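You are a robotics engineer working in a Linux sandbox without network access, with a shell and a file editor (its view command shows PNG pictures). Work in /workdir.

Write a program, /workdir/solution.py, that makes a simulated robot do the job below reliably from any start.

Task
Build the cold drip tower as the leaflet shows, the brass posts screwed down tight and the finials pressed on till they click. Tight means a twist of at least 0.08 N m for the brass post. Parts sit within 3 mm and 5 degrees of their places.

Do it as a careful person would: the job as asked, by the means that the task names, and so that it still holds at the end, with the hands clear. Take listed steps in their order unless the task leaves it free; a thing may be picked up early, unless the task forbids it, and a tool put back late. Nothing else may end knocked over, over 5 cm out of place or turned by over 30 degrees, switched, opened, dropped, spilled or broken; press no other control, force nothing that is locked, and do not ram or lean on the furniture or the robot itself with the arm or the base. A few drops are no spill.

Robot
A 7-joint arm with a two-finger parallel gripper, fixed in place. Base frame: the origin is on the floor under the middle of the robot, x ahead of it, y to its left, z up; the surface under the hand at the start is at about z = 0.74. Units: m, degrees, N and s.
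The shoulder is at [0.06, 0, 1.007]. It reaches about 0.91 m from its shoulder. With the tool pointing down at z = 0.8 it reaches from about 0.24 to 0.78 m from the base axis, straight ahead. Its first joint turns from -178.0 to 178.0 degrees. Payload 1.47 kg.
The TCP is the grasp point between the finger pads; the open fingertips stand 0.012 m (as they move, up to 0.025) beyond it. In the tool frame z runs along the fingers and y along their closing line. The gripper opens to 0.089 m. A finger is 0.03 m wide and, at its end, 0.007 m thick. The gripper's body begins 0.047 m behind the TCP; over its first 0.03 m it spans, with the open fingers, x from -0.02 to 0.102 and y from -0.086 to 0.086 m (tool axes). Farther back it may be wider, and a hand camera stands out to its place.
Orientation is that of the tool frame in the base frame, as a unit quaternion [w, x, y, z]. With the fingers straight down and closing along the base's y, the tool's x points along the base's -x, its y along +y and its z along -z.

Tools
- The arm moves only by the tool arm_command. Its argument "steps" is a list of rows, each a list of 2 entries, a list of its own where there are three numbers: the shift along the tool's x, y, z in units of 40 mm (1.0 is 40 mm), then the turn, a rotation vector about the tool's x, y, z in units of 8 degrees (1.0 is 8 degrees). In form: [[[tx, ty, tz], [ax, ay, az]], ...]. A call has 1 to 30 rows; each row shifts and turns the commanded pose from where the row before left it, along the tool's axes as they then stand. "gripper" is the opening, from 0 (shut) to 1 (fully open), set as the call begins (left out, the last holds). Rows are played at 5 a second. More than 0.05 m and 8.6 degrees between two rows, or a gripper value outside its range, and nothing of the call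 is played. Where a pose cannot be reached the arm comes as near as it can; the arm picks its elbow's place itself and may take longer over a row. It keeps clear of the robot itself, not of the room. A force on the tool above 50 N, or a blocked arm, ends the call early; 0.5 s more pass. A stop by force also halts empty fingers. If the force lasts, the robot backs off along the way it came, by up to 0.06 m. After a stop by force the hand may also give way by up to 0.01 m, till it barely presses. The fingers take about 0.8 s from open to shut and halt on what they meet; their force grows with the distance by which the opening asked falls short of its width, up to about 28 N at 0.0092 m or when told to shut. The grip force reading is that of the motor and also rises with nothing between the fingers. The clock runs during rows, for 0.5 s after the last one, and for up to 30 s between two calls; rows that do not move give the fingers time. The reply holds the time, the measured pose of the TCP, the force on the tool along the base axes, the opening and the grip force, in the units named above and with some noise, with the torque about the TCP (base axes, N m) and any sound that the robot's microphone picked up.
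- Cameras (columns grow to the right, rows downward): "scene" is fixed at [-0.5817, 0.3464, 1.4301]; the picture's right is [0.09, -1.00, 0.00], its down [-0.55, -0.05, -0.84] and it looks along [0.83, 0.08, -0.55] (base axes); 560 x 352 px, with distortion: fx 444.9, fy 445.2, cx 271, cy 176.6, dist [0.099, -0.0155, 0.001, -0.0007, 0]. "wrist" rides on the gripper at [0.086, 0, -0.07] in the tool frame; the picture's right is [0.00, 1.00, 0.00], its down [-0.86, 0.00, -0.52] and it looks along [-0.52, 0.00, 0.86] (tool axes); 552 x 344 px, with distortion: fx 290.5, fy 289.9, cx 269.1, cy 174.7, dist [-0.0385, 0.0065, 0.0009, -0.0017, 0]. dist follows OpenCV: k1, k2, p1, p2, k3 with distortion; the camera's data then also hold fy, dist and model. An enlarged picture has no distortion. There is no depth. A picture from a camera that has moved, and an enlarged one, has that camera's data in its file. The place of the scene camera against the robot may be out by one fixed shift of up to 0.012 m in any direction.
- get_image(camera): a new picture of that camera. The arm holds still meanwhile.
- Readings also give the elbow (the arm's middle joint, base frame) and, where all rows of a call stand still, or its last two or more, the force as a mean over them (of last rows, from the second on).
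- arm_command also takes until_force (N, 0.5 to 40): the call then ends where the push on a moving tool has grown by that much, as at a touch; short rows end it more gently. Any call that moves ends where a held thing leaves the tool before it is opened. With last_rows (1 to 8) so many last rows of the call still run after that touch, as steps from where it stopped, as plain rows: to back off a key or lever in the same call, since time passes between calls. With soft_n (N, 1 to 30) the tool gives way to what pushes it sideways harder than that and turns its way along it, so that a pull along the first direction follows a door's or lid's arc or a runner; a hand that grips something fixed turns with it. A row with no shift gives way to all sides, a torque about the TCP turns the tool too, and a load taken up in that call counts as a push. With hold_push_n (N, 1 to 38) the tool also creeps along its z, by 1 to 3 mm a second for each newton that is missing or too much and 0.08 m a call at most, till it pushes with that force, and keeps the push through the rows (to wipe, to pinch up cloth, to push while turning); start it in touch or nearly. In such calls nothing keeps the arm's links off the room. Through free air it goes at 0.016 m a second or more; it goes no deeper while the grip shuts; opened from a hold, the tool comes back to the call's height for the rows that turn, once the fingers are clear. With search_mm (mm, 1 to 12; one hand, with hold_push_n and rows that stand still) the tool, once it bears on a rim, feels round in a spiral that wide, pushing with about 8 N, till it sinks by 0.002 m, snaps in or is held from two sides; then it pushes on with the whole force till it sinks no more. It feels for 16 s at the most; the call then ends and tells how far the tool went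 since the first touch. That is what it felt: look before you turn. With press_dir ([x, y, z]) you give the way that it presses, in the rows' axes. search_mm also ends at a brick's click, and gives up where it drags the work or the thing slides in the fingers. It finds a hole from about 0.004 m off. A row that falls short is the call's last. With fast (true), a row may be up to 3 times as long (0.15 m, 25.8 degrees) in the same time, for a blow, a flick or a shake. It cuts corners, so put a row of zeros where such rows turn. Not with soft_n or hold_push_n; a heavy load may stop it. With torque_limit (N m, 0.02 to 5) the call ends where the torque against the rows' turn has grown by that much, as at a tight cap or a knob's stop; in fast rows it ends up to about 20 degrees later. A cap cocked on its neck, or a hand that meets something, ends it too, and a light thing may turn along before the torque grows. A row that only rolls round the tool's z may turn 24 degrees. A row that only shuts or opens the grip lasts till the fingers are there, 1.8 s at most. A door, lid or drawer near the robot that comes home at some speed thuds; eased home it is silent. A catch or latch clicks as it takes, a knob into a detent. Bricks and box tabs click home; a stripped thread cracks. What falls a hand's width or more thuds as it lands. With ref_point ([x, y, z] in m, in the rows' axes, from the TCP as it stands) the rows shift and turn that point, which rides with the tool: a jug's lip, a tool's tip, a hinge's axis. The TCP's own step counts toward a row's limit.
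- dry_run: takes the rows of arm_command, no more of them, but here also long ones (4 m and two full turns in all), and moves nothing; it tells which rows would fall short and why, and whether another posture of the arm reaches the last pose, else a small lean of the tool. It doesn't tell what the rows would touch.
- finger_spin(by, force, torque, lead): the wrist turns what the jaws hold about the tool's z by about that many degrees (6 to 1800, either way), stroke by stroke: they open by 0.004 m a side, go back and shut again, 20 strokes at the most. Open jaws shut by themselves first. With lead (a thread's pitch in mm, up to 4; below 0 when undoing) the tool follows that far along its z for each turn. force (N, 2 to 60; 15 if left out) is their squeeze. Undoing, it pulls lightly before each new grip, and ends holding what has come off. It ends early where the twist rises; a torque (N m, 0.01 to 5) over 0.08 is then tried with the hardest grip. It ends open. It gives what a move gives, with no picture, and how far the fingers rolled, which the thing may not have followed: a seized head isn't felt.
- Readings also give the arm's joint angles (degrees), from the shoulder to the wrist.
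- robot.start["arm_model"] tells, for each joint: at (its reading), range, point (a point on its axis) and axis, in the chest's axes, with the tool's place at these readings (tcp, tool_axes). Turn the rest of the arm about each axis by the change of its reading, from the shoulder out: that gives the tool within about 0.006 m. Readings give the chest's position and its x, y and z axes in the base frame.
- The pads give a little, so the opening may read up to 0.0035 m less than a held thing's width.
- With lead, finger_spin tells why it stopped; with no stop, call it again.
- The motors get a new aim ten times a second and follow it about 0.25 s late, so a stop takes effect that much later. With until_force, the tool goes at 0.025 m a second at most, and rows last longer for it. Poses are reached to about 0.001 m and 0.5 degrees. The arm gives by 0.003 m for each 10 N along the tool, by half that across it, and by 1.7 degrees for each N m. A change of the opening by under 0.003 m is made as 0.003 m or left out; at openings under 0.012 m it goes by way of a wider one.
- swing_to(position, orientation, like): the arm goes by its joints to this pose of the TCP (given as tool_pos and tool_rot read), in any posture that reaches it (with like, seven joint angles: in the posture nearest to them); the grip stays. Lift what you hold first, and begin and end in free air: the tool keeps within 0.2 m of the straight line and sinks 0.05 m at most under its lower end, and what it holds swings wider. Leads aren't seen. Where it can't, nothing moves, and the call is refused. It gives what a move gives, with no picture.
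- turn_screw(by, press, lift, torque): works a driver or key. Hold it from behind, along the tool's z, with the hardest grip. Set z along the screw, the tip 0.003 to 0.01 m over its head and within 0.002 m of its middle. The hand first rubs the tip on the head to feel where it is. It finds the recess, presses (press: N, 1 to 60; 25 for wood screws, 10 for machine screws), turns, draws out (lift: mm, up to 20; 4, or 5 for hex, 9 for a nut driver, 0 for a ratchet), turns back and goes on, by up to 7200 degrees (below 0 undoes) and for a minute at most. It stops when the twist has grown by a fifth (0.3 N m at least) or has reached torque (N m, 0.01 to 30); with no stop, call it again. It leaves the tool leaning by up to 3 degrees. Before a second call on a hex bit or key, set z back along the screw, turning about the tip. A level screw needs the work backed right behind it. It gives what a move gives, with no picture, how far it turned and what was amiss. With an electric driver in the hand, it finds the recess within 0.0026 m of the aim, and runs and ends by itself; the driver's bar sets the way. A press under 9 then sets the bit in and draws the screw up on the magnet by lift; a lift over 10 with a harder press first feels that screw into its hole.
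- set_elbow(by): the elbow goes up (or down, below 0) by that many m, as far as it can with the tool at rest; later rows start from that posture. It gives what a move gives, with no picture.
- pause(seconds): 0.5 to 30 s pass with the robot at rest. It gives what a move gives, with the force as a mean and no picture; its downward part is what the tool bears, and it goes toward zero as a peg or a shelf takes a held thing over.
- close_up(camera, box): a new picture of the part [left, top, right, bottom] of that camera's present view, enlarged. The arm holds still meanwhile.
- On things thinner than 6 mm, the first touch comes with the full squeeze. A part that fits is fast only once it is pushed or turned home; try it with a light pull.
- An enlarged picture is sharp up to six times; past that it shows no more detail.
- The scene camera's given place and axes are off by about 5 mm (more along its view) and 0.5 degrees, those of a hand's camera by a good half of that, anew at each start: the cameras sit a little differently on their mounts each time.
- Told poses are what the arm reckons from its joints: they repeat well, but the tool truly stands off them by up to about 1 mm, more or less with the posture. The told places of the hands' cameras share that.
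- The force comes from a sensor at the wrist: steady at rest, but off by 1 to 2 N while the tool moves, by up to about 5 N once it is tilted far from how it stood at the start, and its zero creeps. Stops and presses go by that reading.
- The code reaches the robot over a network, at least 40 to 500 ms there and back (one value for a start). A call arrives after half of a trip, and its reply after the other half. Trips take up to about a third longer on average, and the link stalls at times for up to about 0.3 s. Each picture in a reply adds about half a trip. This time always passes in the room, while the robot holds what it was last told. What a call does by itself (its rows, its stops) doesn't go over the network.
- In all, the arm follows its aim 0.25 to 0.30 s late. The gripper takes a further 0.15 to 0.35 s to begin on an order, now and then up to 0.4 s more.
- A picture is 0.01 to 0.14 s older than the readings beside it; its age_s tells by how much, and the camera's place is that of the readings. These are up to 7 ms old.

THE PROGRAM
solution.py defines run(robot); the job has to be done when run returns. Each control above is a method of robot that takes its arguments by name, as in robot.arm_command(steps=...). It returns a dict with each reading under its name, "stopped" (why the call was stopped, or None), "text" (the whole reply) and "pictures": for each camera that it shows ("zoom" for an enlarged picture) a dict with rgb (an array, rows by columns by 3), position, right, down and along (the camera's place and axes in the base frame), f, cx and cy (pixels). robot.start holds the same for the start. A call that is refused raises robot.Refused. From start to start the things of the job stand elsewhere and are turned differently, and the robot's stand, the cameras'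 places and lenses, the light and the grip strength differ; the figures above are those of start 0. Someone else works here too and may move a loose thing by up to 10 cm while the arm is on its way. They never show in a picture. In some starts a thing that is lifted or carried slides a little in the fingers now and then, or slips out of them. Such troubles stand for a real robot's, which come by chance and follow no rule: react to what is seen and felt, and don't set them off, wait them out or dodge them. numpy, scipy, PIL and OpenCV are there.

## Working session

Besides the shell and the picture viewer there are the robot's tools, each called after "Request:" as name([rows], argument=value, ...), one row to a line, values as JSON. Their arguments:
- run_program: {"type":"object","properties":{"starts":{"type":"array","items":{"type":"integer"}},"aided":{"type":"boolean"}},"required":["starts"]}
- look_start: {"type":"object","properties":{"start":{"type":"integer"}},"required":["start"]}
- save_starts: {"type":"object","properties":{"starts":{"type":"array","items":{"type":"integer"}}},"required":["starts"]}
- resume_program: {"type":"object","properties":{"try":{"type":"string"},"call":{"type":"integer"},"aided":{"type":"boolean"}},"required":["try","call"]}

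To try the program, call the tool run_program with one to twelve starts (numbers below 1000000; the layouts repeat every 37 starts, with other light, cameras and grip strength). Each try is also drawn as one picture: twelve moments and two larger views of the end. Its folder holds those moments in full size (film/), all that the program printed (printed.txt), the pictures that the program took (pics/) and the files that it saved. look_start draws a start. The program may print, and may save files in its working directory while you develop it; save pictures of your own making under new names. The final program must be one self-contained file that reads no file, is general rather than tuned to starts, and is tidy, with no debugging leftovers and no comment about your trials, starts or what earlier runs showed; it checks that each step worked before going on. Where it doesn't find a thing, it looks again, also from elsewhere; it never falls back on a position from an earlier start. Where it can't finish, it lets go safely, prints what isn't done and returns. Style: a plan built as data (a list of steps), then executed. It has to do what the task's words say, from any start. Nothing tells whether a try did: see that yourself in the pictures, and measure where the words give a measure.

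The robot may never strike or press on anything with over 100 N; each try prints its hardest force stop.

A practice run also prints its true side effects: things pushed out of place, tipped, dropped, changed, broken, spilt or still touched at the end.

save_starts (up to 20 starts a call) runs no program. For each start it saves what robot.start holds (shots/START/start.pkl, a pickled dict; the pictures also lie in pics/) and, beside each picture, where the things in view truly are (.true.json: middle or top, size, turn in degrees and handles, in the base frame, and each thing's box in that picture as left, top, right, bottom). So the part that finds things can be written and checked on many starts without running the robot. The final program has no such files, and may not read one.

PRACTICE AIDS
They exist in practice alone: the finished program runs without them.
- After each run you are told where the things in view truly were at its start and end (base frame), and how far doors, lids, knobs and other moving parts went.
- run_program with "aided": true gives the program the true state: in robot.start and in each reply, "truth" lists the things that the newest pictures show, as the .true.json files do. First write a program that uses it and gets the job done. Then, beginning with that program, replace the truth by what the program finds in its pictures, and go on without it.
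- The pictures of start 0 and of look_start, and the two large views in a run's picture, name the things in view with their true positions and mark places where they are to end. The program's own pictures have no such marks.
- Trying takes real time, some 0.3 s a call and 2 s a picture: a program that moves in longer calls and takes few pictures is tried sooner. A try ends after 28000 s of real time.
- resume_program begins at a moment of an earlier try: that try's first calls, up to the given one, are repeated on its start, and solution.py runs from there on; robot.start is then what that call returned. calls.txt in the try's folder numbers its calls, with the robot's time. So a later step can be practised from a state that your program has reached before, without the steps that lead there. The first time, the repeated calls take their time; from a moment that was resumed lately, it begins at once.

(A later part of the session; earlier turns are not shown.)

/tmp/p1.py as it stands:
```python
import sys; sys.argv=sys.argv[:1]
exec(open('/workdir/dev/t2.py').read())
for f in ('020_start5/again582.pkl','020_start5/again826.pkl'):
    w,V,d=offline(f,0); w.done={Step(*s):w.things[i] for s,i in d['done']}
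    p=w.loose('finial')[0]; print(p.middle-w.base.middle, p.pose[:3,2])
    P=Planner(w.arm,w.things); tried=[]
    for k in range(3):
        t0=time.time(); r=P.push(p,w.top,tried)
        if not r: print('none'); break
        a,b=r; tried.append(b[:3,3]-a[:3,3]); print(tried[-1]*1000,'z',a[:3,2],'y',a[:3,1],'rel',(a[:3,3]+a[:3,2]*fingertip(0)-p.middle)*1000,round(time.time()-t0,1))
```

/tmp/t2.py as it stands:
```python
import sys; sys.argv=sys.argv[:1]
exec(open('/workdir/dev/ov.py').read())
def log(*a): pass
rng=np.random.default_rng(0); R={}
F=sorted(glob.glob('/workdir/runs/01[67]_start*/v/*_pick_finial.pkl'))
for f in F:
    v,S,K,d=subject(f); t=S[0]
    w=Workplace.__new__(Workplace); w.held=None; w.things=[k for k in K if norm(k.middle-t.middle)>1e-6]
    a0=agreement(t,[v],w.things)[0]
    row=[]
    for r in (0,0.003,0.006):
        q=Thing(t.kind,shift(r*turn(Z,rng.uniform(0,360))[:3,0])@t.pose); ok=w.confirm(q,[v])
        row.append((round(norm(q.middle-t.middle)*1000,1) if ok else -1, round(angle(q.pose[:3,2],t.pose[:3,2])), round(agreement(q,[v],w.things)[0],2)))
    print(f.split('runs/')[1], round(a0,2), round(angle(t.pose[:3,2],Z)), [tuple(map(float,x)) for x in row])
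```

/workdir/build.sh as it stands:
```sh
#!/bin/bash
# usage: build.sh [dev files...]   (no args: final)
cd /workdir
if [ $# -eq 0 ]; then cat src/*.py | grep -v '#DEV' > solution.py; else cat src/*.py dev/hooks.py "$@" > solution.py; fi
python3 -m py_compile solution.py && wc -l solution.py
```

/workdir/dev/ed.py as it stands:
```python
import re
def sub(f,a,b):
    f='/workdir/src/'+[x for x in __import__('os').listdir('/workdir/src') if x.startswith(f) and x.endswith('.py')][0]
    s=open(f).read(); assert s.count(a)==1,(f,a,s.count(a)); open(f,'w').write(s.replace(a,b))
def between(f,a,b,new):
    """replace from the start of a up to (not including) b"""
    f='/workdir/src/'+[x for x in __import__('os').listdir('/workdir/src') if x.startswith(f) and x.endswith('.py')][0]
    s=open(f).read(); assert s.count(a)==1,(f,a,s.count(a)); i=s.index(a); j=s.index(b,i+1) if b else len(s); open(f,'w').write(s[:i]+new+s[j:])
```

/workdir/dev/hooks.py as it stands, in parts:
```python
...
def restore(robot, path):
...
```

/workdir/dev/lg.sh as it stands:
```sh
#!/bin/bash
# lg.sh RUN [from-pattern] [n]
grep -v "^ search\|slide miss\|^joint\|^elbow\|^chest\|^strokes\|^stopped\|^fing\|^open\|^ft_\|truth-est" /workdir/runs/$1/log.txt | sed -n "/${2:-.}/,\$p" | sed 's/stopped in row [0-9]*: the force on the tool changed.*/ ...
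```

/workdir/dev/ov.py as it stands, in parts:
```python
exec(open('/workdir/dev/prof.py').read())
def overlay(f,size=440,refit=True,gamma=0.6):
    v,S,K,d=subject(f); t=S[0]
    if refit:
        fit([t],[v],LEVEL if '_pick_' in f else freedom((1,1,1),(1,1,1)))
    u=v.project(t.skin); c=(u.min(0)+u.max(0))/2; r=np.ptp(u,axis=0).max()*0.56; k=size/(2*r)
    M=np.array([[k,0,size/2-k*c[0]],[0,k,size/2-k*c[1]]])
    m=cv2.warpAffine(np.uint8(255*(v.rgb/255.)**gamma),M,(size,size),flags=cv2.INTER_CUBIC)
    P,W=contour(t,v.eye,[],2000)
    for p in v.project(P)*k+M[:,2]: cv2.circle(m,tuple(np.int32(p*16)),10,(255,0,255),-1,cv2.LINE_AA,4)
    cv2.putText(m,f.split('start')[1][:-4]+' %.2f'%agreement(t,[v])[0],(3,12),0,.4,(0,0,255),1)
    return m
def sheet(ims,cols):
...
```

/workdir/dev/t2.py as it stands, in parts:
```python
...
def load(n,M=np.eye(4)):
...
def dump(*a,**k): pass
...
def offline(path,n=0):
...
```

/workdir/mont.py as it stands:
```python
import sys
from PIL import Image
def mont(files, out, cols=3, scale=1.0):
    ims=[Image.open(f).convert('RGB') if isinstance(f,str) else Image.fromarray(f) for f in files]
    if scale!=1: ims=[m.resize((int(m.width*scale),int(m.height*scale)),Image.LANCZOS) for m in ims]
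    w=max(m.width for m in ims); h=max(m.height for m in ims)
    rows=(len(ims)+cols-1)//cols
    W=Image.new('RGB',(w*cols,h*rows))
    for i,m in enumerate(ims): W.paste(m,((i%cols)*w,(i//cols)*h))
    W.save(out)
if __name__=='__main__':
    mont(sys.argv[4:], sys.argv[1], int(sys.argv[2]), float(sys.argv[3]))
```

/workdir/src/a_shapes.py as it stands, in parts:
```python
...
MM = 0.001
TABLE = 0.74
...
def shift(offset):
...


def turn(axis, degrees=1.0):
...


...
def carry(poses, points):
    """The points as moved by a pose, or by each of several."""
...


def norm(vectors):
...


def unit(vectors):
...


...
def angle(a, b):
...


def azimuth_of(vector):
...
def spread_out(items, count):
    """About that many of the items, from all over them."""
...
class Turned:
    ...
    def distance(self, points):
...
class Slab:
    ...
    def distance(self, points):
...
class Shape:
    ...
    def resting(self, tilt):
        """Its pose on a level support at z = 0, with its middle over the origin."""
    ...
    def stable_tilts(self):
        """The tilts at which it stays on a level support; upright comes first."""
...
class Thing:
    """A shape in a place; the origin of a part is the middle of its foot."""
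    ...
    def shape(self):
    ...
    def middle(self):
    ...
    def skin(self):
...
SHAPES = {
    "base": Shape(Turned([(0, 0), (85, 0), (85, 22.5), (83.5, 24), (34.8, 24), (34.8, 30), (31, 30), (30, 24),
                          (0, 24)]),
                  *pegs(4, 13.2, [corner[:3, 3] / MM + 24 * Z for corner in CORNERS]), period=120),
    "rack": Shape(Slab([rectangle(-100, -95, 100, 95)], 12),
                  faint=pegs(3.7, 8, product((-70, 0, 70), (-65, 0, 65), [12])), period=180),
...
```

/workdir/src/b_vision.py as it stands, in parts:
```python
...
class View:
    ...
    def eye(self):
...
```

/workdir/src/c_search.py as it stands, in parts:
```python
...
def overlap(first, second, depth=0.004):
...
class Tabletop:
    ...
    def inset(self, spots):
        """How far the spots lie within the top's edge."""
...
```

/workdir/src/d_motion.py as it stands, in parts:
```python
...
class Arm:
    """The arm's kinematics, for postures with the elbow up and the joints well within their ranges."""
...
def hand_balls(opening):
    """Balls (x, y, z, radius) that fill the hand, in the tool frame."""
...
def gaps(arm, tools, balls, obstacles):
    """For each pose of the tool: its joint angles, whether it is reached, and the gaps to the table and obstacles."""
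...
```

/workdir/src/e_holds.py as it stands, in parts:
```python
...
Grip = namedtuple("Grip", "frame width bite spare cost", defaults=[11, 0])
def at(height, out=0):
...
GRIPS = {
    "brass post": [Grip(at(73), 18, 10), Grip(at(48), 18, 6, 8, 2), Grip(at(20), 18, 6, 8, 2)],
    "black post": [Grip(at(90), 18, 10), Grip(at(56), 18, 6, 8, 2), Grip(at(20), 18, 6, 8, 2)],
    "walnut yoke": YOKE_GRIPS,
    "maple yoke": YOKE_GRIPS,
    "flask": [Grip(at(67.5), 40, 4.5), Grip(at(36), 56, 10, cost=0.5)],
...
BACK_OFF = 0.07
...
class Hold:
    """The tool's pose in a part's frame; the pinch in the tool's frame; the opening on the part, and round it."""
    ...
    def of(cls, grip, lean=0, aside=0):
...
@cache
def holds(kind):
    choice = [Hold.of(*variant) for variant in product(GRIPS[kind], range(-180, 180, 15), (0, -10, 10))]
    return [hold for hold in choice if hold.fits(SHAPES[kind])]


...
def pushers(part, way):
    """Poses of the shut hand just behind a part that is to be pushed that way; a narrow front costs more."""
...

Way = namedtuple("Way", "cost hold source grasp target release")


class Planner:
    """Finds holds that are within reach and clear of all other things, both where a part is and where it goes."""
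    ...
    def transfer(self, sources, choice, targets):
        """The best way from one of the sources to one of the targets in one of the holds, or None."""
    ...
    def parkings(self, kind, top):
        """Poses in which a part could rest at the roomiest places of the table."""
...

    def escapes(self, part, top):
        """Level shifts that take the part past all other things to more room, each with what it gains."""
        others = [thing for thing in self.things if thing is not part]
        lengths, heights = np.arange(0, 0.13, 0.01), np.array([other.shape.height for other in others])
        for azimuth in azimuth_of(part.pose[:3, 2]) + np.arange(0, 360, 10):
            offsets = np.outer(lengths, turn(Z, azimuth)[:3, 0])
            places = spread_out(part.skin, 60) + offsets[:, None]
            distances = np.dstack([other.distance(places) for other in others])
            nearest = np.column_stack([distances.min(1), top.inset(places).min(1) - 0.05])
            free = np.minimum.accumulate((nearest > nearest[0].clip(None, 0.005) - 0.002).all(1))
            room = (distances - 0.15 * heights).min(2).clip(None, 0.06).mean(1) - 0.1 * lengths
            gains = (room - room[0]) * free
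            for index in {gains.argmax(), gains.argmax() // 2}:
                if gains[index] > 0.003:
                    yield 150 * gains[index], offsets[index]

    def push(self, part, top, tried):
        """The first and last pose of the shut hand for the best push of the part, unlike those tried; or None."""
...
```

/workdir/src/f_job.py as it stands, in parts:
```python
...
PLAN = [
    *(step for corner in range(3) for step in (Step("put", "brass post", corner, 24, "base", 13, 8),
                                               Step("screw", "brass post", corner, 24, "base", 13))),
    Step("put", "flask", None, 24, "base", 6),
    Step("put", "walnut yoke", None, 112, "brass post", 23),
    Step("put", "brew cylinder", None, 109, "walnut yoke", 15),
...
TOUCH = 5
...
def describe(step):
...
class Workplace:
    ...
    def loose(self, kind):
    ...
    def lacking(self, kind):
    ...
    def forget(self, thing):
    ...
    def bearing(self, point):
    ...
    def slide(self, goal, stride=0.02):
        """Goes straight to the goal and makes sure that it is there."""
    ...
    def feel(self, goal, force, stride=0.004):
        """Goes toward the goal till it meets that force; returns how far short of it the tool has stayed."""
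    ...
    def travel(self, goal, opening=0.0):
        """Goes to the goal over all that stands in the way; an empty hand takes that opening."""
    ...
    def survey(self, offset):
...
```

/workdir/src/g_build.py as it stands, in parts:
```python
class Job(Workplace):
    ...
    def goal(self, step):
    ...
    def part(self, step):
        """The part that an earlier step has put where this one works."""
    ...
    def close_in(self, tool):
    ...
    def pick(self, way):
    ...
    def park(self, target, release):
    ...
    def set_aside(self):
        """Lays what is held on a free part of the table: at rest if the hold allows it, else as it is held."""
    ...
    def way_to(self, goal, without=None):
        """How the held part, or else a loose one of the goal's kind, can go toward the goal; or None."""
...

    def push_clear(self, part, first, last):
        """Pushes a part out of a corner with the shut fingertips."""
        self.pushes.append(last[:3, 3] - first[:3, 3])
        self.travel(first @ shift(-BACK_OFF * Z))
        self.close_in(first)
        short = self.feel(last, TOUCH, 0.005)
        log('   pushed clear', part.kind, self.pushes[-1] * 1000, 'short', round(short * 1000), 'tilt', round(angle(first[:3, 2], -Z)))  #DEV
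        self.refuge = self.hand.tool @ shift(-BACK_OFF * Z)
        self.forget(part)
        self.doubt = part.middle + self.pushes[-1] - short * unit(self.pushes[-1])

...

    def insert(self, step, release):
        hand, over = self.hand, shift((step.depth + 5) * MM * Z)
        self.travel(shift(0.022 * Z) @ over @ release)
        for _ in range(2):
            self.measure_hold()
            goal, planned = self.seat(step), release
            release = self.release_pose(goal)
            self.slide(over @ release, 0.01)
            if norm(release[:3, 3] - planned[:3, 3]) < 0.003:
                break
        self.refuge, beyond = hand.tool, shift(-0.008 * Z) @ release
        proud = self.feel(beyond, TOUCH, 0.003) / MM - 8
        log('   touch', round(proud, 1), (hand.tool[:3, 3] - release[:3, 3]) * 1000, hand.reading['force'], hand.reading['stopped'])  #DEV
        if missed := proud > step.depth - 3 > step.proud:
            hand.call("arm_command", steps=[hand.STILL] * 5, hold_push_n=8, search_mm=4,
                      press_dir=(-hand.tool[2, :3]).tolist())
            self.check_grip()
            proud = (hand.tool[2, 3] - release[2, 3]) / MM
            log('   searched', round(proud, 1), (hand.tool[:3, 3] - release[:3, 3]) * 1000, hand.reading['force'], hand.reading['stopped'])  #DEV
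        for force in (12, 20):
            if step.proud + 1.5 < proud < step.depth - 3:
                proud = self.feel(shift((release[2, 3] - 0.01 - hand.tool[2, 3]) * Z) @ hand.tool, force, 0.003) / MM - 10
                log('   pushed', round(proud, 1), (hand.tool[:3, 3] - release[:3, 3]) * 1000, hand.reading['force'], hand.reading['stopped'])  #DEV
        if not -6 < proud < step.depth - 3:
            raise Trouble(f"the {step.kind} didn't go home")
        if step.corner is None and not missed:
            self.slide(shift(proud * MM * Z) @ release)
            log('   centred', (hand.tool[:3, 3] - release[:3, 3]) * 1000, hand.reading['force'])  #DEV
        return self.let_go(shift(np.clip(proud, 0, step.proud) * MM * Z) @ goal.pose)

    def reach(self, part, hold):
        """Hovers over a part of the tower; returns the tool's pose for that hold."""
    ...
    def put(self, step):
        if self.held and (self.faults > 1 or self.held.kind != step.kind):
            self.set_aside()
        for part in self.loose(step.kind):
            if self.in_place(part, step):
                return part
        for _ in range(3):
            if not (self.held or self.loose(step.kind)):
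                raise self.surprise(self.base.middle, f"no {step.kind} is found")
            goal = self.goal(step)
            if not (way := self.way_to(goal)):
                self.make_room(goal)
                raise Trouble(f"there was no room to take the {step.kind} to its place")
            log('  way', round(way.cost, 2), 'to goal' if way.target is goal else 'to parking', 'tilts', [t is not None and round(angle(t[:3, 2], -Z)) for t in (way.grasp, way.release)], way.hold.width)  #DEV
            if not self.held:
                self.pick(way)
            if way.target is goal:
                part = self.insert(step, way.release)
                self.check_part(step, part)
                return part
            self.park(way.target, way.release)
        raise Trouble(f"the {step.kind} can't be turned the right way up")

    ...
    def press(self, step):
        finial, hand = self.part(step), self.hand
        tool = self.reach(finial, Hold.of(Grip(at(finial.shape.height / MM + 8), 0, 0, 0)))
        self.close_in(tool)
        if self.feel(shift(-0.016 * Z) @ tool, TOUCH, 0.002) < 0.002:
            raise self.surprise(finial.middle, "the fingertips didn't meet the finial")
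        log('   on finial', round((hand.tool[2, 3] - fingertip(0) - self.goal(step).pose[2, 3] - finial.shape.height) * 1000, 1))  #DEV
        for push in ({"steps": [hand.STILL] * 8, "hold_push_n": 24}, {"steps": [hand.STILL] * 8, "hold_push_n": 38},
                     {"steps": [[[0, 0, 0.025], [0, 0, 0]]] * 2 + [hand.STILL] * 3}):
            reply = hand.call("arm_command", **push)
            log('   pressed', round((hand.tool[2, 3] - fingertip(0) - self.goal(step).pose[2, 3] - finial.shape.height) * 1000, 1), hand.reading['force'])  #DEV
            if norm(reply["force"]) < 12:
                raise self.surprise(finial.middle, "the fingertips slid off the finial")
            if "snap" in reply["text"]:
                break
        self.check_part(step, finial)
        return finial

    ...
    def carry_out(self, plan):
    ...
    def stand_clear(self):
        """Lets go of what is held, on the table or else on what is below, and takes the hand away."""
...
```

```bash
cd /workdir && python3 - <<'E'
exec(open('dev/ed.py').read())
between('e','def pushers(part, way):','Way = namedtuple','''def pushers(part, way):
    """Poses of the shut hand just behind a part that is to be pushed that way, and their costs.

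    The fingers must meet it below its middle, or they would wedge it against the table; the wider, the better.
    """
    foot, height = part.skin[:, 2].min(), np.ptp(part.skin[:, 2])
    frame = shift(np.r_[part.middle[:2], foot]) @ turn(Z, azimuth_of(way))
    leans = [turn(turn(Z, side)[:3, 0], tilt) for tilt in (15, 30, 45, 60) for side in range(0, 360, 30)]
    backs = np.outer(np.arange(part.shape.size / 2 + 0.04, 0, -0.002), -way)
    balls, tools, costs = hand_balls(0), [], []
    for lean, roll in product([np.eye(4), *leans], range(0, 360, 30)):
        tool = lean @ turn(Z, roll) @ turn(X, 180)
        tool[2, 3] = 0.003 - carry(tool, balls[:, :3])[:, 2].min()
        points = carry(tool, balls[:, :3])
        front = points[points[:, 2] < max(height, 0.01), 0].max()
        sides = points[(points[:, 0] > front - 0.004) & (points[:, 2] < height / 2 + 0.003), 1]
        width = np.ptp(sides) if len(sides) else 0
        for aside in (aside for aside in (0, -0.01, 0.01) if abs(aside) < width / 2 - 0.004):
            placed = frame @ shift([-front, aside - sides.min() - width / 2, 0]) @ tool
            clear = (part.distance(carry(placed, balls[:, :3]) + backs[:, None]) - balls[:, 3]).min(1) > 0.003
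            tools.append(shift(backs[clear.argmin() - 1]) @ placed)
            costs.append(40 * abs(aside) - 100 * width)
    return np.array(tools), np.array(costs)


''')
E
python3 /tmp/p1.py
cat > dev/push_test.py <<'E'
import sys; A2=sys.argv[1:]; sys.argv=sys.argv[:1]
exec(open('/workdir/dev/t2.py').read())
import glob
RUNS=sorted({int(f.split('start')[1].split('/')[0])%37:f for f in sorted(glob.glob('/workdir/runs/01[3-9]_start*/survey.pkl')+glob.glob('/workdir/runs/020_start*/survey.pkl'))}.values())
@cache
def scene(n): return offline(RUNS[n],0)[0]
kind,wall,N=A2[0],A2[1],int(A2[2]); rng=np.random.default_rng(int(A2[3]) if len(A2)>3 else 0); sh=SHAPES[kind]
for i in range(N):
    n=int(rng.integers(len(RUNS))); w=copy(scene(n)); w.things=[copy(t) for t in w.things]; w.done={}
    steps=[s for s in PLAN if s.action=='put']; step=[s for s in steps if s.kind==kind][-1]
    if any(w.lacking(k) for k in GRIPS): continue
    for s in steps:
        w.things.remove(w.loose(s.kind)[0])
        if s is step: break
        g=w.goal(s); w.things.append(g); w.done[s]=g
    W=w.loose(wall)[0]; a=rng.uniform(0,360); u=turn(Z,a)[:3,0]
    yaw=rng.uniform(0,360) if kind=='finial' else a+90 if wall=='base' else azimuth_of(W.pose[:3,0])+90*np.round((a-azimuth_of(W.pose[:3,0]))/90)+90
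    for r in np.arange(0.35,0,-0.0005):
        t=Thing(kind,shift(np.r_[W.middle[:2],TABLE]+r*u)@turn(Z,yaw)@sh.resting(84.6 if kind=='finial' else sh.stable_tilts[1]))
        if W.distance(t.skin).min()<0: break
    if any(overlap(t,o,0) for o in w.things if o is not W) or w.top.inset(t.middle)<0.02: continue
    w.things.append(t); out=[]; t0=time.time(); tried=[]
    for k in range(4):
        way=w.way_to(w.goal(step))
        if way: out.append(f'way {way.cost:.0f}'); break
        p=Planner(w.arm,w.things).push(t,w.top,tried)
        if not p: out.append('NO PUSH'); break
        o=p[1][:3,3]-p[0][:3,3]; tried.append(o); out.append(f'push {norm(o)*1000:.0f} tilt {angle(p[0][:3,2],-Z):.0f}'); t.pose=shift(o)@t.pose
    print(RUNS[n].split('/')[3],'side',round((a-w.bearing(W.middle)+180)%360-180),out,round(time.time()-t0),flush=True)
E
(python3 dev/push_test.py finial base 24 > /tmp/o1 2>&1 &  python3 dev/push_test.py "black post" base 12 > /tmp/o2 2>&1; python3 dev/push_test.py "black post" rack 10 >> /tmp/o2 2>&1; wait); cat /tmp/o1; echo; cat /tmp/o2
```

```text
[ 0.0991  0.0193 -0.0087] [ 0.8498 -0.5246  0.051 ]
[-17.342  118.7403   0.    ] z [-0.3923 -0.31   -0.866 ] y [ 0.8985  0.0726 -0.433 ] rel [  4.1739 -35.1322  -0.2523] 1.5
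[  17.342  -118.7403    0.    ] z [-0.4948 -0.0723 -0.866 ] y [-0.8569 -0.1252  0.5   ] rel [-7.2629 35.2227 -3.77  ] 3.0
[-17.342  118.7403   0.    ] z [-0.3923 -0.31   -0.866 ] y [ 0.8985  0.0726 -0.433 ] rel [  4.1739 -35.1322  -0.2523] 4.2
[ 0.0981  0.0177 -0.0083] [ 0.7928 -0.6077  0.0465]
[ -4.8549 109.8928   0.    ] z [-0.4216 -0.2689 -0.866 ] y [ 0.9012 -0.0183 -0.433 ] rel [  0.6147 -35.374   -0.2733] 1.6
[  26.0333 -117.1421    0.    ] z [-0.4881 -0.1085 -0.866 ] y [-0.8454 -0.1879  0.5   ] rel [-9.8353 34.5927 -3.791 ] 3.1
[ -4.8549 109.8928   0.    ] z [-0.4216 -0.2689 -0.866 ] y [ 0.9012 -0.0183 -0.433 ] rel [  0.6147 -35.374   -0.2733] 4.1
020_start19 side 95 ['push 120 tilt 30', 'way 7'] 18
017_start17 side -27 ['push 120 tilt 30', 'way 5'] 18
017_start17 side -175 ['way 12'] 12
020_start5 side -159 ['NO PUSH'] 15
016_start10 side -32 ['push 120 tilt 15', 'way 5'] 16
020_start18 side 31 ['push 120 tilt 30', 'way 8'] 15
020_start18 side -30 ['push 120 tilt 30', 'way 5'] 16
015_start7 side 130 ['push 110 tilt 30', 'way 8'] 18
016_start8 side 35 ['push 60 tilt 15', 'way 12'] 19
015_start11 side -129 ['push 30 tilt 45', 'push 10 tilt 45', 'push 20 tilt 60', 'way 15'] 58
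020_start16 side -2 ['push 120 tilt 30', 'way 7'] 16
016_start4 side -94 ['way 7'] 4
020_start18 side 159 ['push 50 tilt 45', 'way 7'] 19
019_start50 side -145 ['push 120 tilt 30', 'way 7'] 19
016_start4 side -166 ['way 13'] 11
016_start2 side -11 ['way 16'] 12
019_start50 side 71 ['push 60 tilt 30', 'way 13'] 37
017_start15 side 88 ['NO PUSH'] 12
016_start2 side 94 ['way 17'] 12
020_start19 side 29 ['push 110 tilt 30', 'way 5'] 17
016_start8 side 76 ['NO PUSH'] 15
020_start16 side 20 ['push 110 tilt 30', 'way 11'] 16
017_start15 side 129 ['NO PUSH'] 14
015_start7 side 105 ['way 22'] 11

020_start19 side 95 ['push 120 tilt 30', 'way 9'] 28
017_start17 side -19 ['push 110 tilt 15', 'way 7'] 23
015_start3 side -100 ['push 30 tilt 15', 'way 12'] 28
015_start11 side -33 ['push 120 tilt 30', 'way 10'] 29
017_start14 side -92 ['push 80 tilt 15', 'way 12'] 26
017_start17 side 162 ['push 20 tilt 30', 'way 18'] 27
017_start15 side -99 ['push 30 tilt 15', 'way 12'] 28
020_start5 side 7 ['push 120 tilt 30', 'way 9'] 24
016_start4 side 31 ['push 60 tilt 15', 'way 11'] 29
020_start19 side -99 ['push 80 tilt 30', 'NO PUSH'] 33
020_start18 side -30 ['push 120 tilt 30', 'way 7'] 24
015_start7 side -143 ['NO PUSH'] 14
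020_start19 side 61 ['push 120 tilt 15', 'way 7'] 21
017_start17 side -50 ['way 9'] 8
015_start3 side -134 ['NO PUSH'] 12
015_start11 side -62 ['way 10'] 9
017_start14 side -127 ['NO PUSH'] 16
017_start17 side 131 ['way 11'] 9
017_start15 side -132 ['push 70 tilt 15', 'way 10'] 25
020_start5 side -33 ['push 120 tilt 0', 'way 8'] 22
016_start4 side -8 ['push 120 tilt 0', 'way 7'] 23
020_start19 side -133 ['NO PUSH'] 17
```

```bash
cd /workdir && python3 - <<'E'
s=open('dev/push_test.py').read()
s=s.replace("""        if not p: out.append('NO PUSH'); break
""","""        if not p:
            out.append('NO PUSH'); pickle.dump(dict(run=RUNS[n],things=[(q.kind,q.pose) for q in w.things],done=[(tuple(s),w.things.index(q)) for s,q in w.done.items()]),open(f'/tmp/np_{kind[:2]}_{wall}_{i}.pkl','wb')); break
""")
s=s.replace("    w.things.append(t); out=[]","    if len(A2)>4 and str(i) not in A2[4].split(','): continue\n    w.things.append(t); out=[]").replace("print(RUNS[n]","print(i,RUNS[n]")
open('dev/push_test.py','w').write(s)
E
(python3 dev/push_test.py finial base 24 0 3,17,20,22 > /tmp/o1 2>&1 &  python3 dev/push_test.py "black post" rack 10 > /tmp/o2 2>&1; wait); cat /tmp/o1 /tmp/o2 | grep NO
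cat > /tmp/p2.py <<'E'
import sys; F=sys.argv[1:]; sys.argv=sys.argv[:1]
exec(open('/workdir/dev/t2.py').read())
ims=[]
for f in F:
    d=pickle.load(open(f,'rb')); w=offline(d['run'],0)[0]; w.things=[Thing(*t) for t in d['things']]; p=w.things[-1]
    P=Planner(w.arm,w.things); E=list(P.escapes(p,w.top)); hold=Hold.of(Grip(np.eye(4),0,0,0)); out=Counter()
    m=np.full((400,400,3),255,np.uint8); px=lambda q:(200+np.c_[-(q[:,1]-p.middle[1]),-(q[:,0]-p.middle[0])]*700).astype(int)
    for t in w.things+[Thing('robot',shift(w.arm.foot))]:
        for u in px(t.skin): cv2.circle(m,tuple(map(int,u)),1,(255,0,0) if t is p else (90,90,90),-1)
    for g,o in E:
        tools,c=pushers(p,unit(o)); obs=[t for t in w.things if t is not p]
        j,r,gap=gaps(w.arm,tools,hold.balls,obs)
        ok=r&(gap.min(1)>0.0003); out['static']+=int(ok.sum()); out['unreach']+=int((~r).sum())
        for k,t in enumerate(['table','robot']+[t.kind for t in obs]): out[t]+=int((gap[r,k]<0.0003).sum())
        n=np.isfinite(P.costs(tools,hold,p)).sum(); out['start']+=int(n)
        cv2.line(m,(200,200),tuple(map(int,px((p.middle+o)[None])[0])),(0,160,0) if n else (0,0,255),1)
    print(f,len(E),{k:v for k,v in out.items() if v}); ims.append(m)
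while len(ims)%4: ims.append(ims[0]*0)
cv2.imwrite('/tmp/m.png',np.vstack([np.hstack(ims[i:i+4]) for i in range(0,len(ims),4)])[...,::-1])
E
python3 /tmp/p2.py /tmp/np_*.pkl
```

```text
3 020_start5 side -159 ['NO PUSH'] 12
17 017_start15 side 88 ['NO PUSH'] 10
20 016_start8 side 76 ['NO PUSH'] 11
22 017_start15 side 129 ['NO PUSH'] 11
2 015_start3 side -134 ['NO PUSH'] 9
4 017_start14 side -127 ['NO PUSH'] 13
9 020_start19 side -133 ['NO PUSH'] 15
/tmp/np_bl_rack_2.pkl 4 {'static': 89, 'unreach': 99, 'table': 7, 'rack': 449, 'cup': 2, 'water cylinder': 54, 'valve': 15, 'finial': 4, 'brass post': 16, 'walnut yoke': 19, 'brew cylinder': 8, 'sieve': 8, 'spreader': 8, 'black post': 72, 'start': 84}
/tmp/np_bl_rack_4.pkl 34 {'unreach': 764, 'table': 144, 'leaflet': 8, 'rack': 4948, 'water cylinder': 122, 'valve': 36, 'finial': 1236, 'brass post': 20, 'flask': 8, 'walnut yoke': 16, 'brew cylinder': 16, 'sieve': 16, 'spreader': 16, 'black post': 76}
/tmp/np_bl_rack_9.pkl 33 {'unreach': 860, 'table': 147, 'rack': 4684, 'cup': 50, 'water cylinder': 124, 'brass post': 44, 'walnut yoke': 32, 'brew cylinder': 34, 'sieve': 40, 'spreader': 30, 'black post': 672}
/tmp/np_fi_base_17.pkl 14 {'unreach': 496, 'table': 70, 'base': 1362, 'rack': 24, 'cup': 16, 'water cylinder': 982, 'valve': 18, 'brass post': 1610, 'flask': 844, 'walnut yoke': 1338, 'brew cylinder': 1020, 'sieve': 758, 'spreader': 602, 'black post': 1838, 'maple yoke': 1228, 'finial': 1468}
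/tmp/np_fi_base_20.pkl 28 {'static': 31, 'unreach': 1077, 'table': 132, 'base': 2866, 'leaflet': 61, 'rack': 5, 'cup': 45, 'lid': 187, 'water cylinder': 4, 'valve': 58, 'brass post': 3436, 'flask': 1721, 'walnut yoke': 2690, 'brew cylinder': 2032, 'sieve': 1602, 'spreader': 1172, 'black post': 4394, 'maple yoke': 2670, 'finial': 3490, 'start': 27}
/tmp/np_fi_base_22.pkl 26 {'unreach': 349, 'table': 47, 'base': 3340, 'rack': 7, 'cup': 13, 'water cylinder': 1290, 'valve': 24, 'brass post': 4163, 'flask': 2135, 'walnut yoke': 3002, 'brew cylinder': 2408, 'sieve': 1881, 'spreader': 1347, 'black post': 4123, 'maple yoke': 2825, 'finial': 3421}
/tmp/np_fi_base_3.pkl 40 {'static': 56, 'unreach': 1737, 'table': 77, 'base': 4009, 'cup': 5, 'valve': 16, 'brass post': 5169, 'flask': 2859, 'walnut yoke': 3948, 'brew cylinder': 3104, 'sieve': 2467, 'spreader': 1877, 'black post': 5276, 'maple yoke': 3443, 'finial': 2741, 'start': 38}
```

View /tmp/m.png

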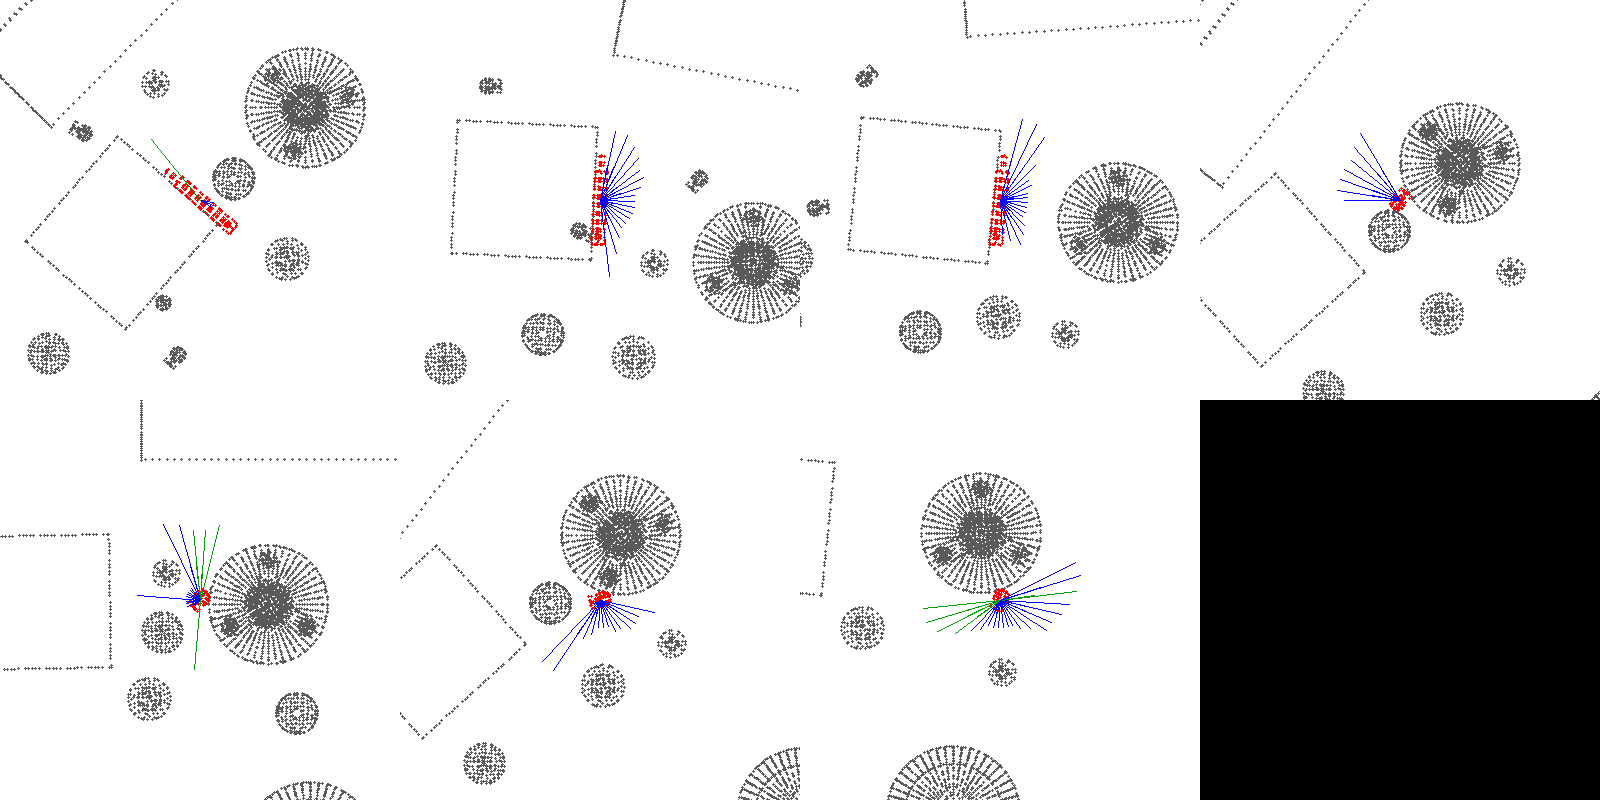

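```bash
cd /workdir && python3 - <<'E'
exec(open('dev/ed.py').read())
between('e','    def escapes(self, part, top):',None,'''    def gains(self, part, offsets, top):
        """How much more room the part has after each of a row of shifts; none from where it would meet something."""
        others = [thing for thing in self.things if thing is not part]
        places = spread_out(part.skin, 60) + offsets[:, None]
        distances = np.dstack([other.distance(places) for other in others])
        nearest = np.column_stack([distances.min(1), top.inset(places).min(1) - 0.05])
        free = np.minimum.accumulate((nearest > nearest[0].clip(None, 0.005) - 0.002).all(1))
        room = (distances - [0.15 * other.shape.height for other in others]).min(2).clip(None, 0.06).mean(1)
        return (room - room[0] - 0.06 * norm(offsets)) * free

    def push(self, part, top, tried):
        """The best straight push of a part into the open, unlike the ways tried before; or None."""
        pushes, others = [], [thing for thing in self.things if thing is not part]
        for azimuth in azimuth_of(part.pose[:3, 2]) + np.arange(0, 360, 10):
            way = turn(Z, azimuth)[:3, 0]
            offsets = np.outer(np.arange(0, 0.2, 0.01), way)
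            gains = self.gains(part, offsets, top)
            if gains.max() < 0.002:
                continue
            tools, costs = pushers(part, way)
            costs += self.costs(tools, SHUT, part) + 3 * sum(angle(way, earlier) < 25 for earlier in tried)
            for index in np.argsort(costs)[:min(12, np.isfinite(costs).sum())]:
                sweep = np.array([shift(offset) @ tools[index] for offset in offsets])
                joints, reached, gap = gaps(self.arm, sweep, SHUT.balls, others)
                free = np.minimum.accumulate(reached & (gap.min(1) > 0.0003) & (abs(joints[:, 6]) < Arm.ROLL_LIMIT))
                if gains[last := (gains * free).argmax()] > 0.002:
                    pushes.append(Push(costs[index] - 150 * gains[last], sweep[0], offsets[last]))
        return min(pushes, key=lambda push: push.cost, default=None)
''')
sub('e','''Way = namedtuple("Way", "cost hold source grasp target release")
''','''Way = namedtuple("Way", "cost hold source grasp target release")
Push = namedtuple("Push", "cost tool offset")
''')
sub('e','''@cache
def holds(kind):''','''SHUT = Hold(np.eye(4), np.eye(4), 0, 0, 0)


@cache
def holds(kind):''')
sub('e',"balls, tools, costs = hand_balls(0), [], []","balls, tools, costs = hand_balls(0), [], []")
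between('g','    def push_clear(self, part','    def insert(','''    def push_clear(self, part, push):
        """Pushes a part out of a corner with the shut fingertips."""
        self.pushes.append(push.offset)
        self.travel(push.tool @ shift(-BACK_OFF * Z))
        self.close_in(push.tool)
        short = self.feel(shift(push.offset) @ push.tool, TOUCH, 0.005)
        log('   pushed clear', part.kind, push.offset * 1000, 'short', round(short * 1000), 'tilt', round(angle(push.tool[:3, 2], -Z)))  #DEV
        self.forget(part)
        self.doubt = part.middle + push.offset - short * unit(push.offset)
        self.slide(push.tool, 0.01)

    def lay_aside(self, planner, part):
        """Moves a loose part to a roomy place; returns whether there was a way to."""
        if way := planner.transfer([part], holds(part.kind), planner.parkings(part.kind, self.top)):
            self.pick(way)
            self.park(way.target, way.release)
        return bool(way)

    def make_room(self, goal):
        """Lays aside a neighbour that is in the hand's way, or pushes the part clear, or clears the nearest thing."""
        planner, parts = Planner(self.arm, self.things), self.loose(goal.kind)
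        apart = {thing: min(thing.distance(part.skin).min() for part in parts)
                 for kind in GRIPS for thing in self.loose(kind) if thing not in parts[:1]}
        neighbours = sorted((thing for thing in apart if apart[thing] < 0.1), key=apart.get)
        if any(self.way_to(goal, without=near) and self.lay_aside(planner, near) for near in neighbours):
            return
        for part in parts:
            if np.ptp(part.skin[:, 2]) < 0.08 and (push := planner.push(part, self.top, self.pushes)):
                return self.push_clear(part, push)
        any(self.lay_aside(planner, near) for near in neighbours)

''')
sub('g','''                self.make_room(goal)
''','''                self.set_aside() if self.held else self.make_room(goal)
''')
s=open('dev/push_test.py').read()
s=s.replace("o=p[1][:3,3]-p[0][:3,3]","o=p.offset").replace("angle(p[0][:3,2]","angle(p.tool[:3,2]")
open('dev/push_test.py','w').write(s)
s=open('/tmp/p1.py').read().replace("a,b=r; tried.append(b[:3,3]-a[:3,3])","a=r.tool; tried.append(r.offset)"); open('/tmp/p1.py','w').write(s)
E
python3 /tmp/p1.py; rm /tmp/np_*; (python3 dev/push_test.py finial base 24 0 3,9,17,20,22 > /tmp/o1 2>&1;  python3 dev/push_test.py "black post" base 12 0 9,11 >> /tmp/o1 2>&1 ) &  python3 dev/push_test.py "black post" rack 10 > /tmp/o2 2>&1; wait; cat /tmp/o1 /tmp/o2
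```

```text
[ 0.0991  0.0193 -0.0087] [ 0.8498 -0.5246  0.051 ]
[-40.839  123.4187   0.    ] z [-0.4747 -0.1571 -0.866 ] y [-0.8222 -0.2721  0.5   ] rel [  8.6601 -32.8448  -3.77  ] 3.1
[  18.7872 -128.6353    0.    ] z [-0.4948 -0.0723 -0.866 ] y [-0.8569 -0.1252  0.5   ] rel [-7.2629 35.2227 -3.77  ] 3.0
[-40.839  123.4187   0.    ] z [-0.4747 -0.1571 -0.866 ] y [-0.8222 -0.2721  0.5   ] rel [  8.6601 -32.8448  -3.77  ] 3.2
[ 0.0981  0.0177 -0.0083] [ 0.7928 -0.6077  0.0465]
[   6.179  -139.8636    0.    ] z [-0.4995 -0.0221 -0.866 ] y [-0.8652 -0.0382  0.5   ] rel [-3.6789 35.775  -3.791 ] 3.4
[-53.6425 129.3154   0.    ] z [-0.4618 -0.1916 -0.866 ] y [-0.7999 -0.3318  0.5   ] rel [ 11.0537 -32.1184  -3.791 ] 3.3
[13.0014 99.1512  0.    ] z [-0.4958  0.065  -0.866 ] y [ 0.8587 -0.1126 -0.5   ] rel [ -6.2264 -31.3592  -3.791 ] 3.3
3 020_start5 side -159 ['push 100 tilt 45', 'way 8'] 14
9 015_start11 side -129 ['push 40 tilt 45', 'push 20 tilt 45', 'way 18'] 34
17 017_start15 side 88 ['NO PUSH'] 10
20 016_start8 side 76 ['push 30 tilt 30', 'way 15'] 26
22 017_start15 side 129 ['NO PUSH'] 11
9 020_start19 side -99 ['push 80 tilt 30', 'push 190 tilt 60', 'way 8'] 30
11 015_start7 side -143 ['NO PUSH'] 11
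0 020_start19 side 61 ['push 80 tilt 15', 'way 7'] 18
1 017_start17 side -50 ['way 9'] 7
2 015_start3 side -134 ['push 30 tilt 0', 'way 11'] 20
3 015_start11 side -62 ['way 10'] 8
4 017_start14 side -127 ['NO PUSH'] 11
5 017_start17 side 131 ['way 11'] 7
6 017_start15 side -132 ['push 70 tilt 0', 'way 10'] 21
7 020_start5 side -33 ['push 190 tilt 0', 'way 10'] 18
8 016_start4 side -8 ['push 190 tilt 0', 'way 8'] 18
9 020_start19 side -133 ['push 130 tilt 15', 'way 8'] 19
```

```bash
cd /workdir && python3 - <<'E'
exec(open('dev/ed.py').read())
sub('g','''                self.set_aside() if self.held else self.make_room(goal)
''','''                self.make_room(goal)
''')
sub('g','''        """Lays aside a neighbour that is in the hand's way, or pushes the part clear, or clears the nearest thing."""
''','''        """Lays aside what is held, or a neighbour that is in the hand's way; or pushes the part clear."""
        if self.held:
            return self.set_aside()
''')
sub('g','''        if any(self.way_to(goal, without=near) and self.lay_aside(planner, near) for near in neighbours):
            return
''','''        for near in neighbours:
            if self.way_to(goal, without=near) and self.lay_aside(planner, near):
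                return
''')
sub('g','''        any(self.lay_aside(planner, near) for near in neighbours)
''','''        for near in neighbours:
            if self.lay_aside(planner, near):
                return
''')
sub('g',"tool = self.reach(finial, Hold.of(Grip(at(finial.shape.height / MM + 8), 0, 0, 0)))","tool = self.reach(finial, Hold.of(Grip(at(finial.shape.height / MM + 8), 0, 0, 0)))")
E
cat > dev/res.sh <<'E'
#!/bin/bash
# res.sh RUN CALL
cat > /tmp/res.py <<F

def run(robot):
    job = restore(robot, '/workdir/runs/$1/s/$2.pkl')
    job.carry_out(PLAN)
    job.stand_clear()
    print('left', [describe(step) for step in PLAN if step not in job.done])
F
/workdir/build.sh /tmp/res.py
E
chmod +x dev/res.sh; dev/res.sh 020_start5 555
```

```text
1930 solution.py
```

Request:
resume_program(try="020_start5", call=555, aided=true)

```text
start 5: the program ran to its end; ended at 1719 s after 157 calls; force stops 0; side effects: none; picture: runs/021_start5/film.png
truly, at the start (base frame, m): black post middle [0.547, 0.342, 0.816], turned -95.0 degrees; black post middle [0.541, 0.273, 0.816], turned -95.0 degrees; black post middle [0.534, 0.203, 0.816], turned -95.0 degrees; walnut yoke middle [0.509, -0.249, 0.746], turned -60.0 degrees; amber flask middle [0.611, -0.007, 0.776], turned -160.0 degrees; brew cylinder middle [0.297, -0.322, 0.774], turned -99.0 degrees; steel sieve middle [0.408, -0.485, 0.761], turned 98.0 degrees; china spreader middle [0.298, -0.232, 0.748], turned 59.0 degrees; drip valve middle [0.262, -0.069, 0.764], turned 114.0 degrees; water cylinder middle [0.3, 0.317, 0.774], turned -32.0 degrees; walnut lid middle [0.334, 0.477, 0.754], turned -160.0 degrees; brass post middle [0.483, 0.348, 0.807], turned -95.0 degrees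; brass finial middle [0.575, 0.126, 0.75], turned 114.0 degrees; brass post middle [0.476, 0.279, 0.807], turned -95.0 degrees; brass finial middle [0.513, 0.089, 0.75], turned 108.0 degrees; brass post middle [0.469, 0.209, 0.807], turned -95.0 degrees
truly, at the end (base frame, m): black post middle [0.428, 0.014, 0.928], turned -127.0 degrees; black post middle [0.429, -0.094, 0.928], turned -138.0 degrees; black post middle [0.522, -0.039, 0.928], turned -129.0 degrees; walnut yoke middle [0.453, -0.027, 0.858], turned 30.0 degrees; maple yoke middle [0.475, -0.039, 0.975], turned -89.0 degrees; amber flask middle [0.459, -0.041, 0.8], turned -163.0 degrees; brew cylinder middle [0.461, -0.04, 0.884], turned -55.0 degrees; steel sieve middle [0.46, -0.039, 0.906], turned 149.0 degrees; china spreader middle [0.459, -0.039, 0.928], turned 89.0 degrees; drip valve middle [0.46, -0.04, 0.976], turned 150.0 degrees; water cylinder middle [0.459, -0.04, 1.024], turned -96.0 degrees; walnut lid middle [0.46, -0.04, 1.066], turned 132.0 degrees; brass post middle [0.522, -0.039, 0.82], turned -138.0 degrees; brass finial middle [0.429, -0.094, 0.996], turned -105.0 degrees; brass post middle [0.429, -0.094, 0.82], turned -129.0 degrees; brass finial middle [0.522, -0.039, 0.996], turned -106.0 degrees
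Trying to put the finial at corner 3: there was no room to take the finial to its place.
left []
```

```bash
cd /workdir && dev/lg.sh 021_start5 . 40 | grep -v "built\|confirm [lrc]"; grep -v "^ search\|truth-est\|confirm\|built\|in hand\|carry\|gripped\|seat\|sighting\|STEP" runs/020_start9/log.txt | cut -c1-120 | grep -A3 -B3 TROUBLE | head -30
```

```text
STEP put the finial at corner 3 t 1348.2 real 854 calls 556
 pushed clear finial [-17.57 108.59 0. ] short 1 tilt 30
TROUBLE there was no room to take the finial to its place
STEP put the finial at corner 3 t 1405.2 real 913 calls 566
 tower 0.64 [-0.05 -0.05 -0. ] [0. 0. 0.22]
 confirm water cylinder 0.85 [-0.3 0.41 0. ]
 way 8.14 to goal tilts [11, 75] 0.021
 confirm finial 0.81 [-0.06 -0.02 -0.25]
 gripped 0.0204 0.021 [0.5, 0.4, -0.2]
 carry 5 31.01
 in hand 0.81 [ 0.24 0.65 -0.12] [0. 0. 0.]
 seat [0.95 0.9 0.83] [0.21 0.47 0. ]
 touch 1.2 [ 0.31 -0.02 1.18] [0.4, 1.0, 2.1] F
 sighting finial 0.67 [0.34 0.23 1.85] 0.4
STEP press the finial at corner 3 t 1488.5 real 987 calls 610
 on finial 1.1
 HEARD snap arm_command
 pressed -0.2 [-0.7, 0.6, 23.4]
 sighting finial 0.76 [ 0.16 0.65 -1.05] 0.1
STEP put the valve t 1512.5 real 1017 calls 620
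 way 2.0 to parking tilts [45, 15] 0.038
 confirm valve 0.75 [ 0.76 0.55 -0. ]
 gripped 0.0377 0.038 [0.9, -0.1, 0.6]
 carry 3 2.87
 in hand 0.83 [ 0.73 0.35 -0.44] [ 0.1 -0.1 -0.1]
 way 5.87 to goal tilts [60, 0] 0.038
 confirm valve 0.92 [ 0. 0.67 -0.03]
 gripped 0.0371 0.038 [0.5, 0.7, 1.7]
 carry 5 19.63
 in hand 0.78 [-0.06 -0. 0.07] [-0. 0.3 -0. ]
 seat [0.9 0.88 0.83] [0.45 0.31 0. ]
 touch 0.1 [ 0.07 -0.3 0.11] [0.2, 0.7, 0.5] F
 centred [ 0.07 -0.3 0.11] [0.2, 0.7, 0.5]
 sighting valve 0.73 [-0.14 0.07 0.01] 0.3
STEP put the water cylinder t 1601.6 real 1095 calls 661
   spin None [ 0.68  0.18 -4.83] 1050.0
   spin the twist at the wrist rose to the torque asked for [ 0.28 -0.32 -5.23] 11.0
  way 0.42 to goal tilts [15, 15] 0.04
TROUBLE the fingers didn't close on the flask as meant
   tower 0.8 [ 0.42  0.85 -0.  ] [-0.  0.  0.]
  way 0.38 to goal tilts [15, 15] 0.04
   touch 0.3 [0.74 0.55 0.33] [-0.6, 0.0, 0.4] stopped in row 7: the force on the tool changed by as much as was asked; 
--
  way 8.76 to parking tilts [7, 7] 0.029
  way 5.27 to goal tilts [55, 30] 0.021
   LOST finial [0.41 0.27 0.85] foot 0.09 inset 0.187 from tower 0.116 opening 0.0
TROUBLE the finial slipped out of the fingers
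   tower 0.81 [-0.12 -0.04  0.  ] [0.   0.   0.04]
  way 7.79 to goal tilts [6, 90] 0.021
   touch 2.0 [-0.04 -0.11  2.01] [-0.1, 0.1, 2.1] stopped in row 8: the force on the tool changed by as much as was aske
```

```bash
cd /workdir && ./build.sh dev/roll.py
```

```text
1952 solution.py
```

Request:
run_program(starts=[50,53], aided=true)

```text
start 50: the program ran to its end; ended at 403 s after 236 calls; force stops 0; side effects: none; picture: runs/022_start50/film.png
truly, at the start (base frame, m): black post middle [0.114, 0.692, 0.816], turned -8.0 degrees; black post middle [0.183, 0.682, 0.816], turned -8.0 degrees; black post middle [0.252, 0.673, 0.816], turned -8.0 degrees; walnut yoke middle [0.531, 0.228, 0.746], turned 47.0 degrees; maple yoke middle [0.784, 0.242, 0.746], turned 43.0 degrees; amber flask middle [0.243, 0.279, 0.776], turned -103.0 degrees; brew cylinder middle [0.548, -0.027, 0.774], turned 27.0 degrees; steel sieve middle [0.632, -0.109, 0.761], turned -29.0 degrees; china spreader middle [0.422, 0.173, 0.748], turned 136.0 degrees; drip valve middle [0.055, 0.401, 0.764], turned -120.0 degrees; water cylinder middle [0.258, 0.432, 0.774], turned -38.0 degrees; walnut lid middle [-0.016, 0.523, 0.754], turned 44.0 degrees; brass post middle [0.105, 0.627, 0.807], turned -8.0 degrees; brass finial middle [0.374, 0.562, 0.75], turned -129.0 degrees; brass post middle [0.174, 0.618, 0.807], turned -8.0 degrees; brass finial middle [0.065, 0.51, 0.75], turned 49.0 degrees
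truly, at the end (base frame, m): black post middle [0.114, 0.692, 0.816], turned -8.0 degrees; black post middle [0.183, 0.682, 0.816], turned -8.0 degrees; black post middle [0.252, 0.673, 0.816], turned -8.0 degrees; walnut yoke middle [0.531, 0.228, 0.746], turned 47.0 degrees; maple yoke middle [0.784, 0.242, 0.746], turned 43.0 degrees; amber flask middle [0.243, 0.279, 0.776], turned -103.0 degrees; brew cylinder middle [0.548, -0.027, 0.774], turned 27.0 degrees; steel sieve middle [0.632, -0.109, 0.761], turned -29.0 degrees; china spreader middle [0.422, 0.173, 0.748], turned 136.0 degrees; drip valve middle [0.055, 0.401, 0.764], turned -120.0 degrees; water cylinder middle [0.258, 0.432, 0.774], turned -38.0 degrees; walnut lid middle [-0.016, 0.523, 0.754], turned 44.0 degrees; brass post middle [0.433, 0.376, 0.823], turned 156.0 degrees; brass finial middle [0.374, 0.562, 0.75], turned -129.0 degrees; brass post middle [0.174, 0.618, 0.807], turned -8.0 degrees; brass finial middle [0.065, 0.51, 0.75], turned 49.0 degrees
Trying to put the brass post at corner 1: there was no room to take the brass post to its place.

start 53: the program ran to its end; ended at 454 s after 259 calls; force stops 0; side effects: none; picture: runs/022_start53/film.png
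truly, at the start (base frame, m): black post middle [0.58, 0.373, 0.816], turned -92.0 degrees; black post middle [0.578, 0.303, 0.816], turned -92.0 degrees; black post middle [0.576, 0.233, 0.816], turned -92.0 degrees; walnut yoke middle [0.541, -0.196, 0.746], turned 175.0 degrees; maple yoke middle [0.601, -0.441, 0.746], turned -77.0 degrees; amber flask middle [0.32, -0.04, 0.776], turned 166.0 degrees; brew cylinder middle [0.409, -0.32, 0.774], turned -71.0 degrees; steel sieve middle [0.315, -0.416, 0.761], turned 72.0 degrees; china spreader middle [0.303, -0.177, 0.748], turned 121.0 degrees; drip valve middle [0.628, 0.127, 0.764], turned 129.0 degrees; water cylinder middle [0.314, 0.075, 0.774], turned -168.0 degrees; walnut lid middle [0.309, 0.334, 0.754], turned 160.0 degrees; brass post middle [0.515, 0.375, 0.807], turned -92.0 degrees; brass finial middle [0.621, 0.292, 0.75], turned 40.0 degrees; brass post middle [0.513, 0.305, 0.807], turned -92.0 degrees; brass finial middle [0.443, 0.467, 0.75], turned 90.0 degrees
truly, at the end (base frame, m): black post middle [0.58, 0.373, 0.816], turned -92.0 degrees; black post middle [0.578, 0.303, 0.816], turned -92.0 degrees; black post middle [0.576, 0.233, 0.816], turned -92.0 degrees; walnut yoke middle [0.541, -0.196, 0.746], turned 175.0 degrees; maple yoke middle [0.601, -0.441, 0.746], turned -77.0 degrees; amber flask middle [0.32, -0.04, 0.776], turned 166.0 degrees; brew cylinder middle [0.409, -0.32, 0.774], turned -71.0 degrees; steel sieve middle [0.315, -0.416, 0.761], turned 72.0 degrees; china spreader middle [0.303, -0.177, 0.748], turned 121.0 degrees; drip valve middle [0.628, 0.127, 0.764], turned 129.0 degrees; water cylinder middle [0.314, 0.075, 0.774], turned -168.0 degrees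; walnut lid middle [0.309, 0.334, 0.754], turned 160.0 degrees; brass post middle [0.515, 0.375, 0.807], turned -92.0 degrees; brass finial middle [0.621, 0.292, 0.75], turned 40.0 degrees; brass post middle [0.513, 0.305, 0.807], turned -92.0 degrees; brass finial middle [0.443, 0.467, 0.75], turned 90.0 degrees
Trying to put the brass post at corner 1: there was no room to take the brass post to its place.
```

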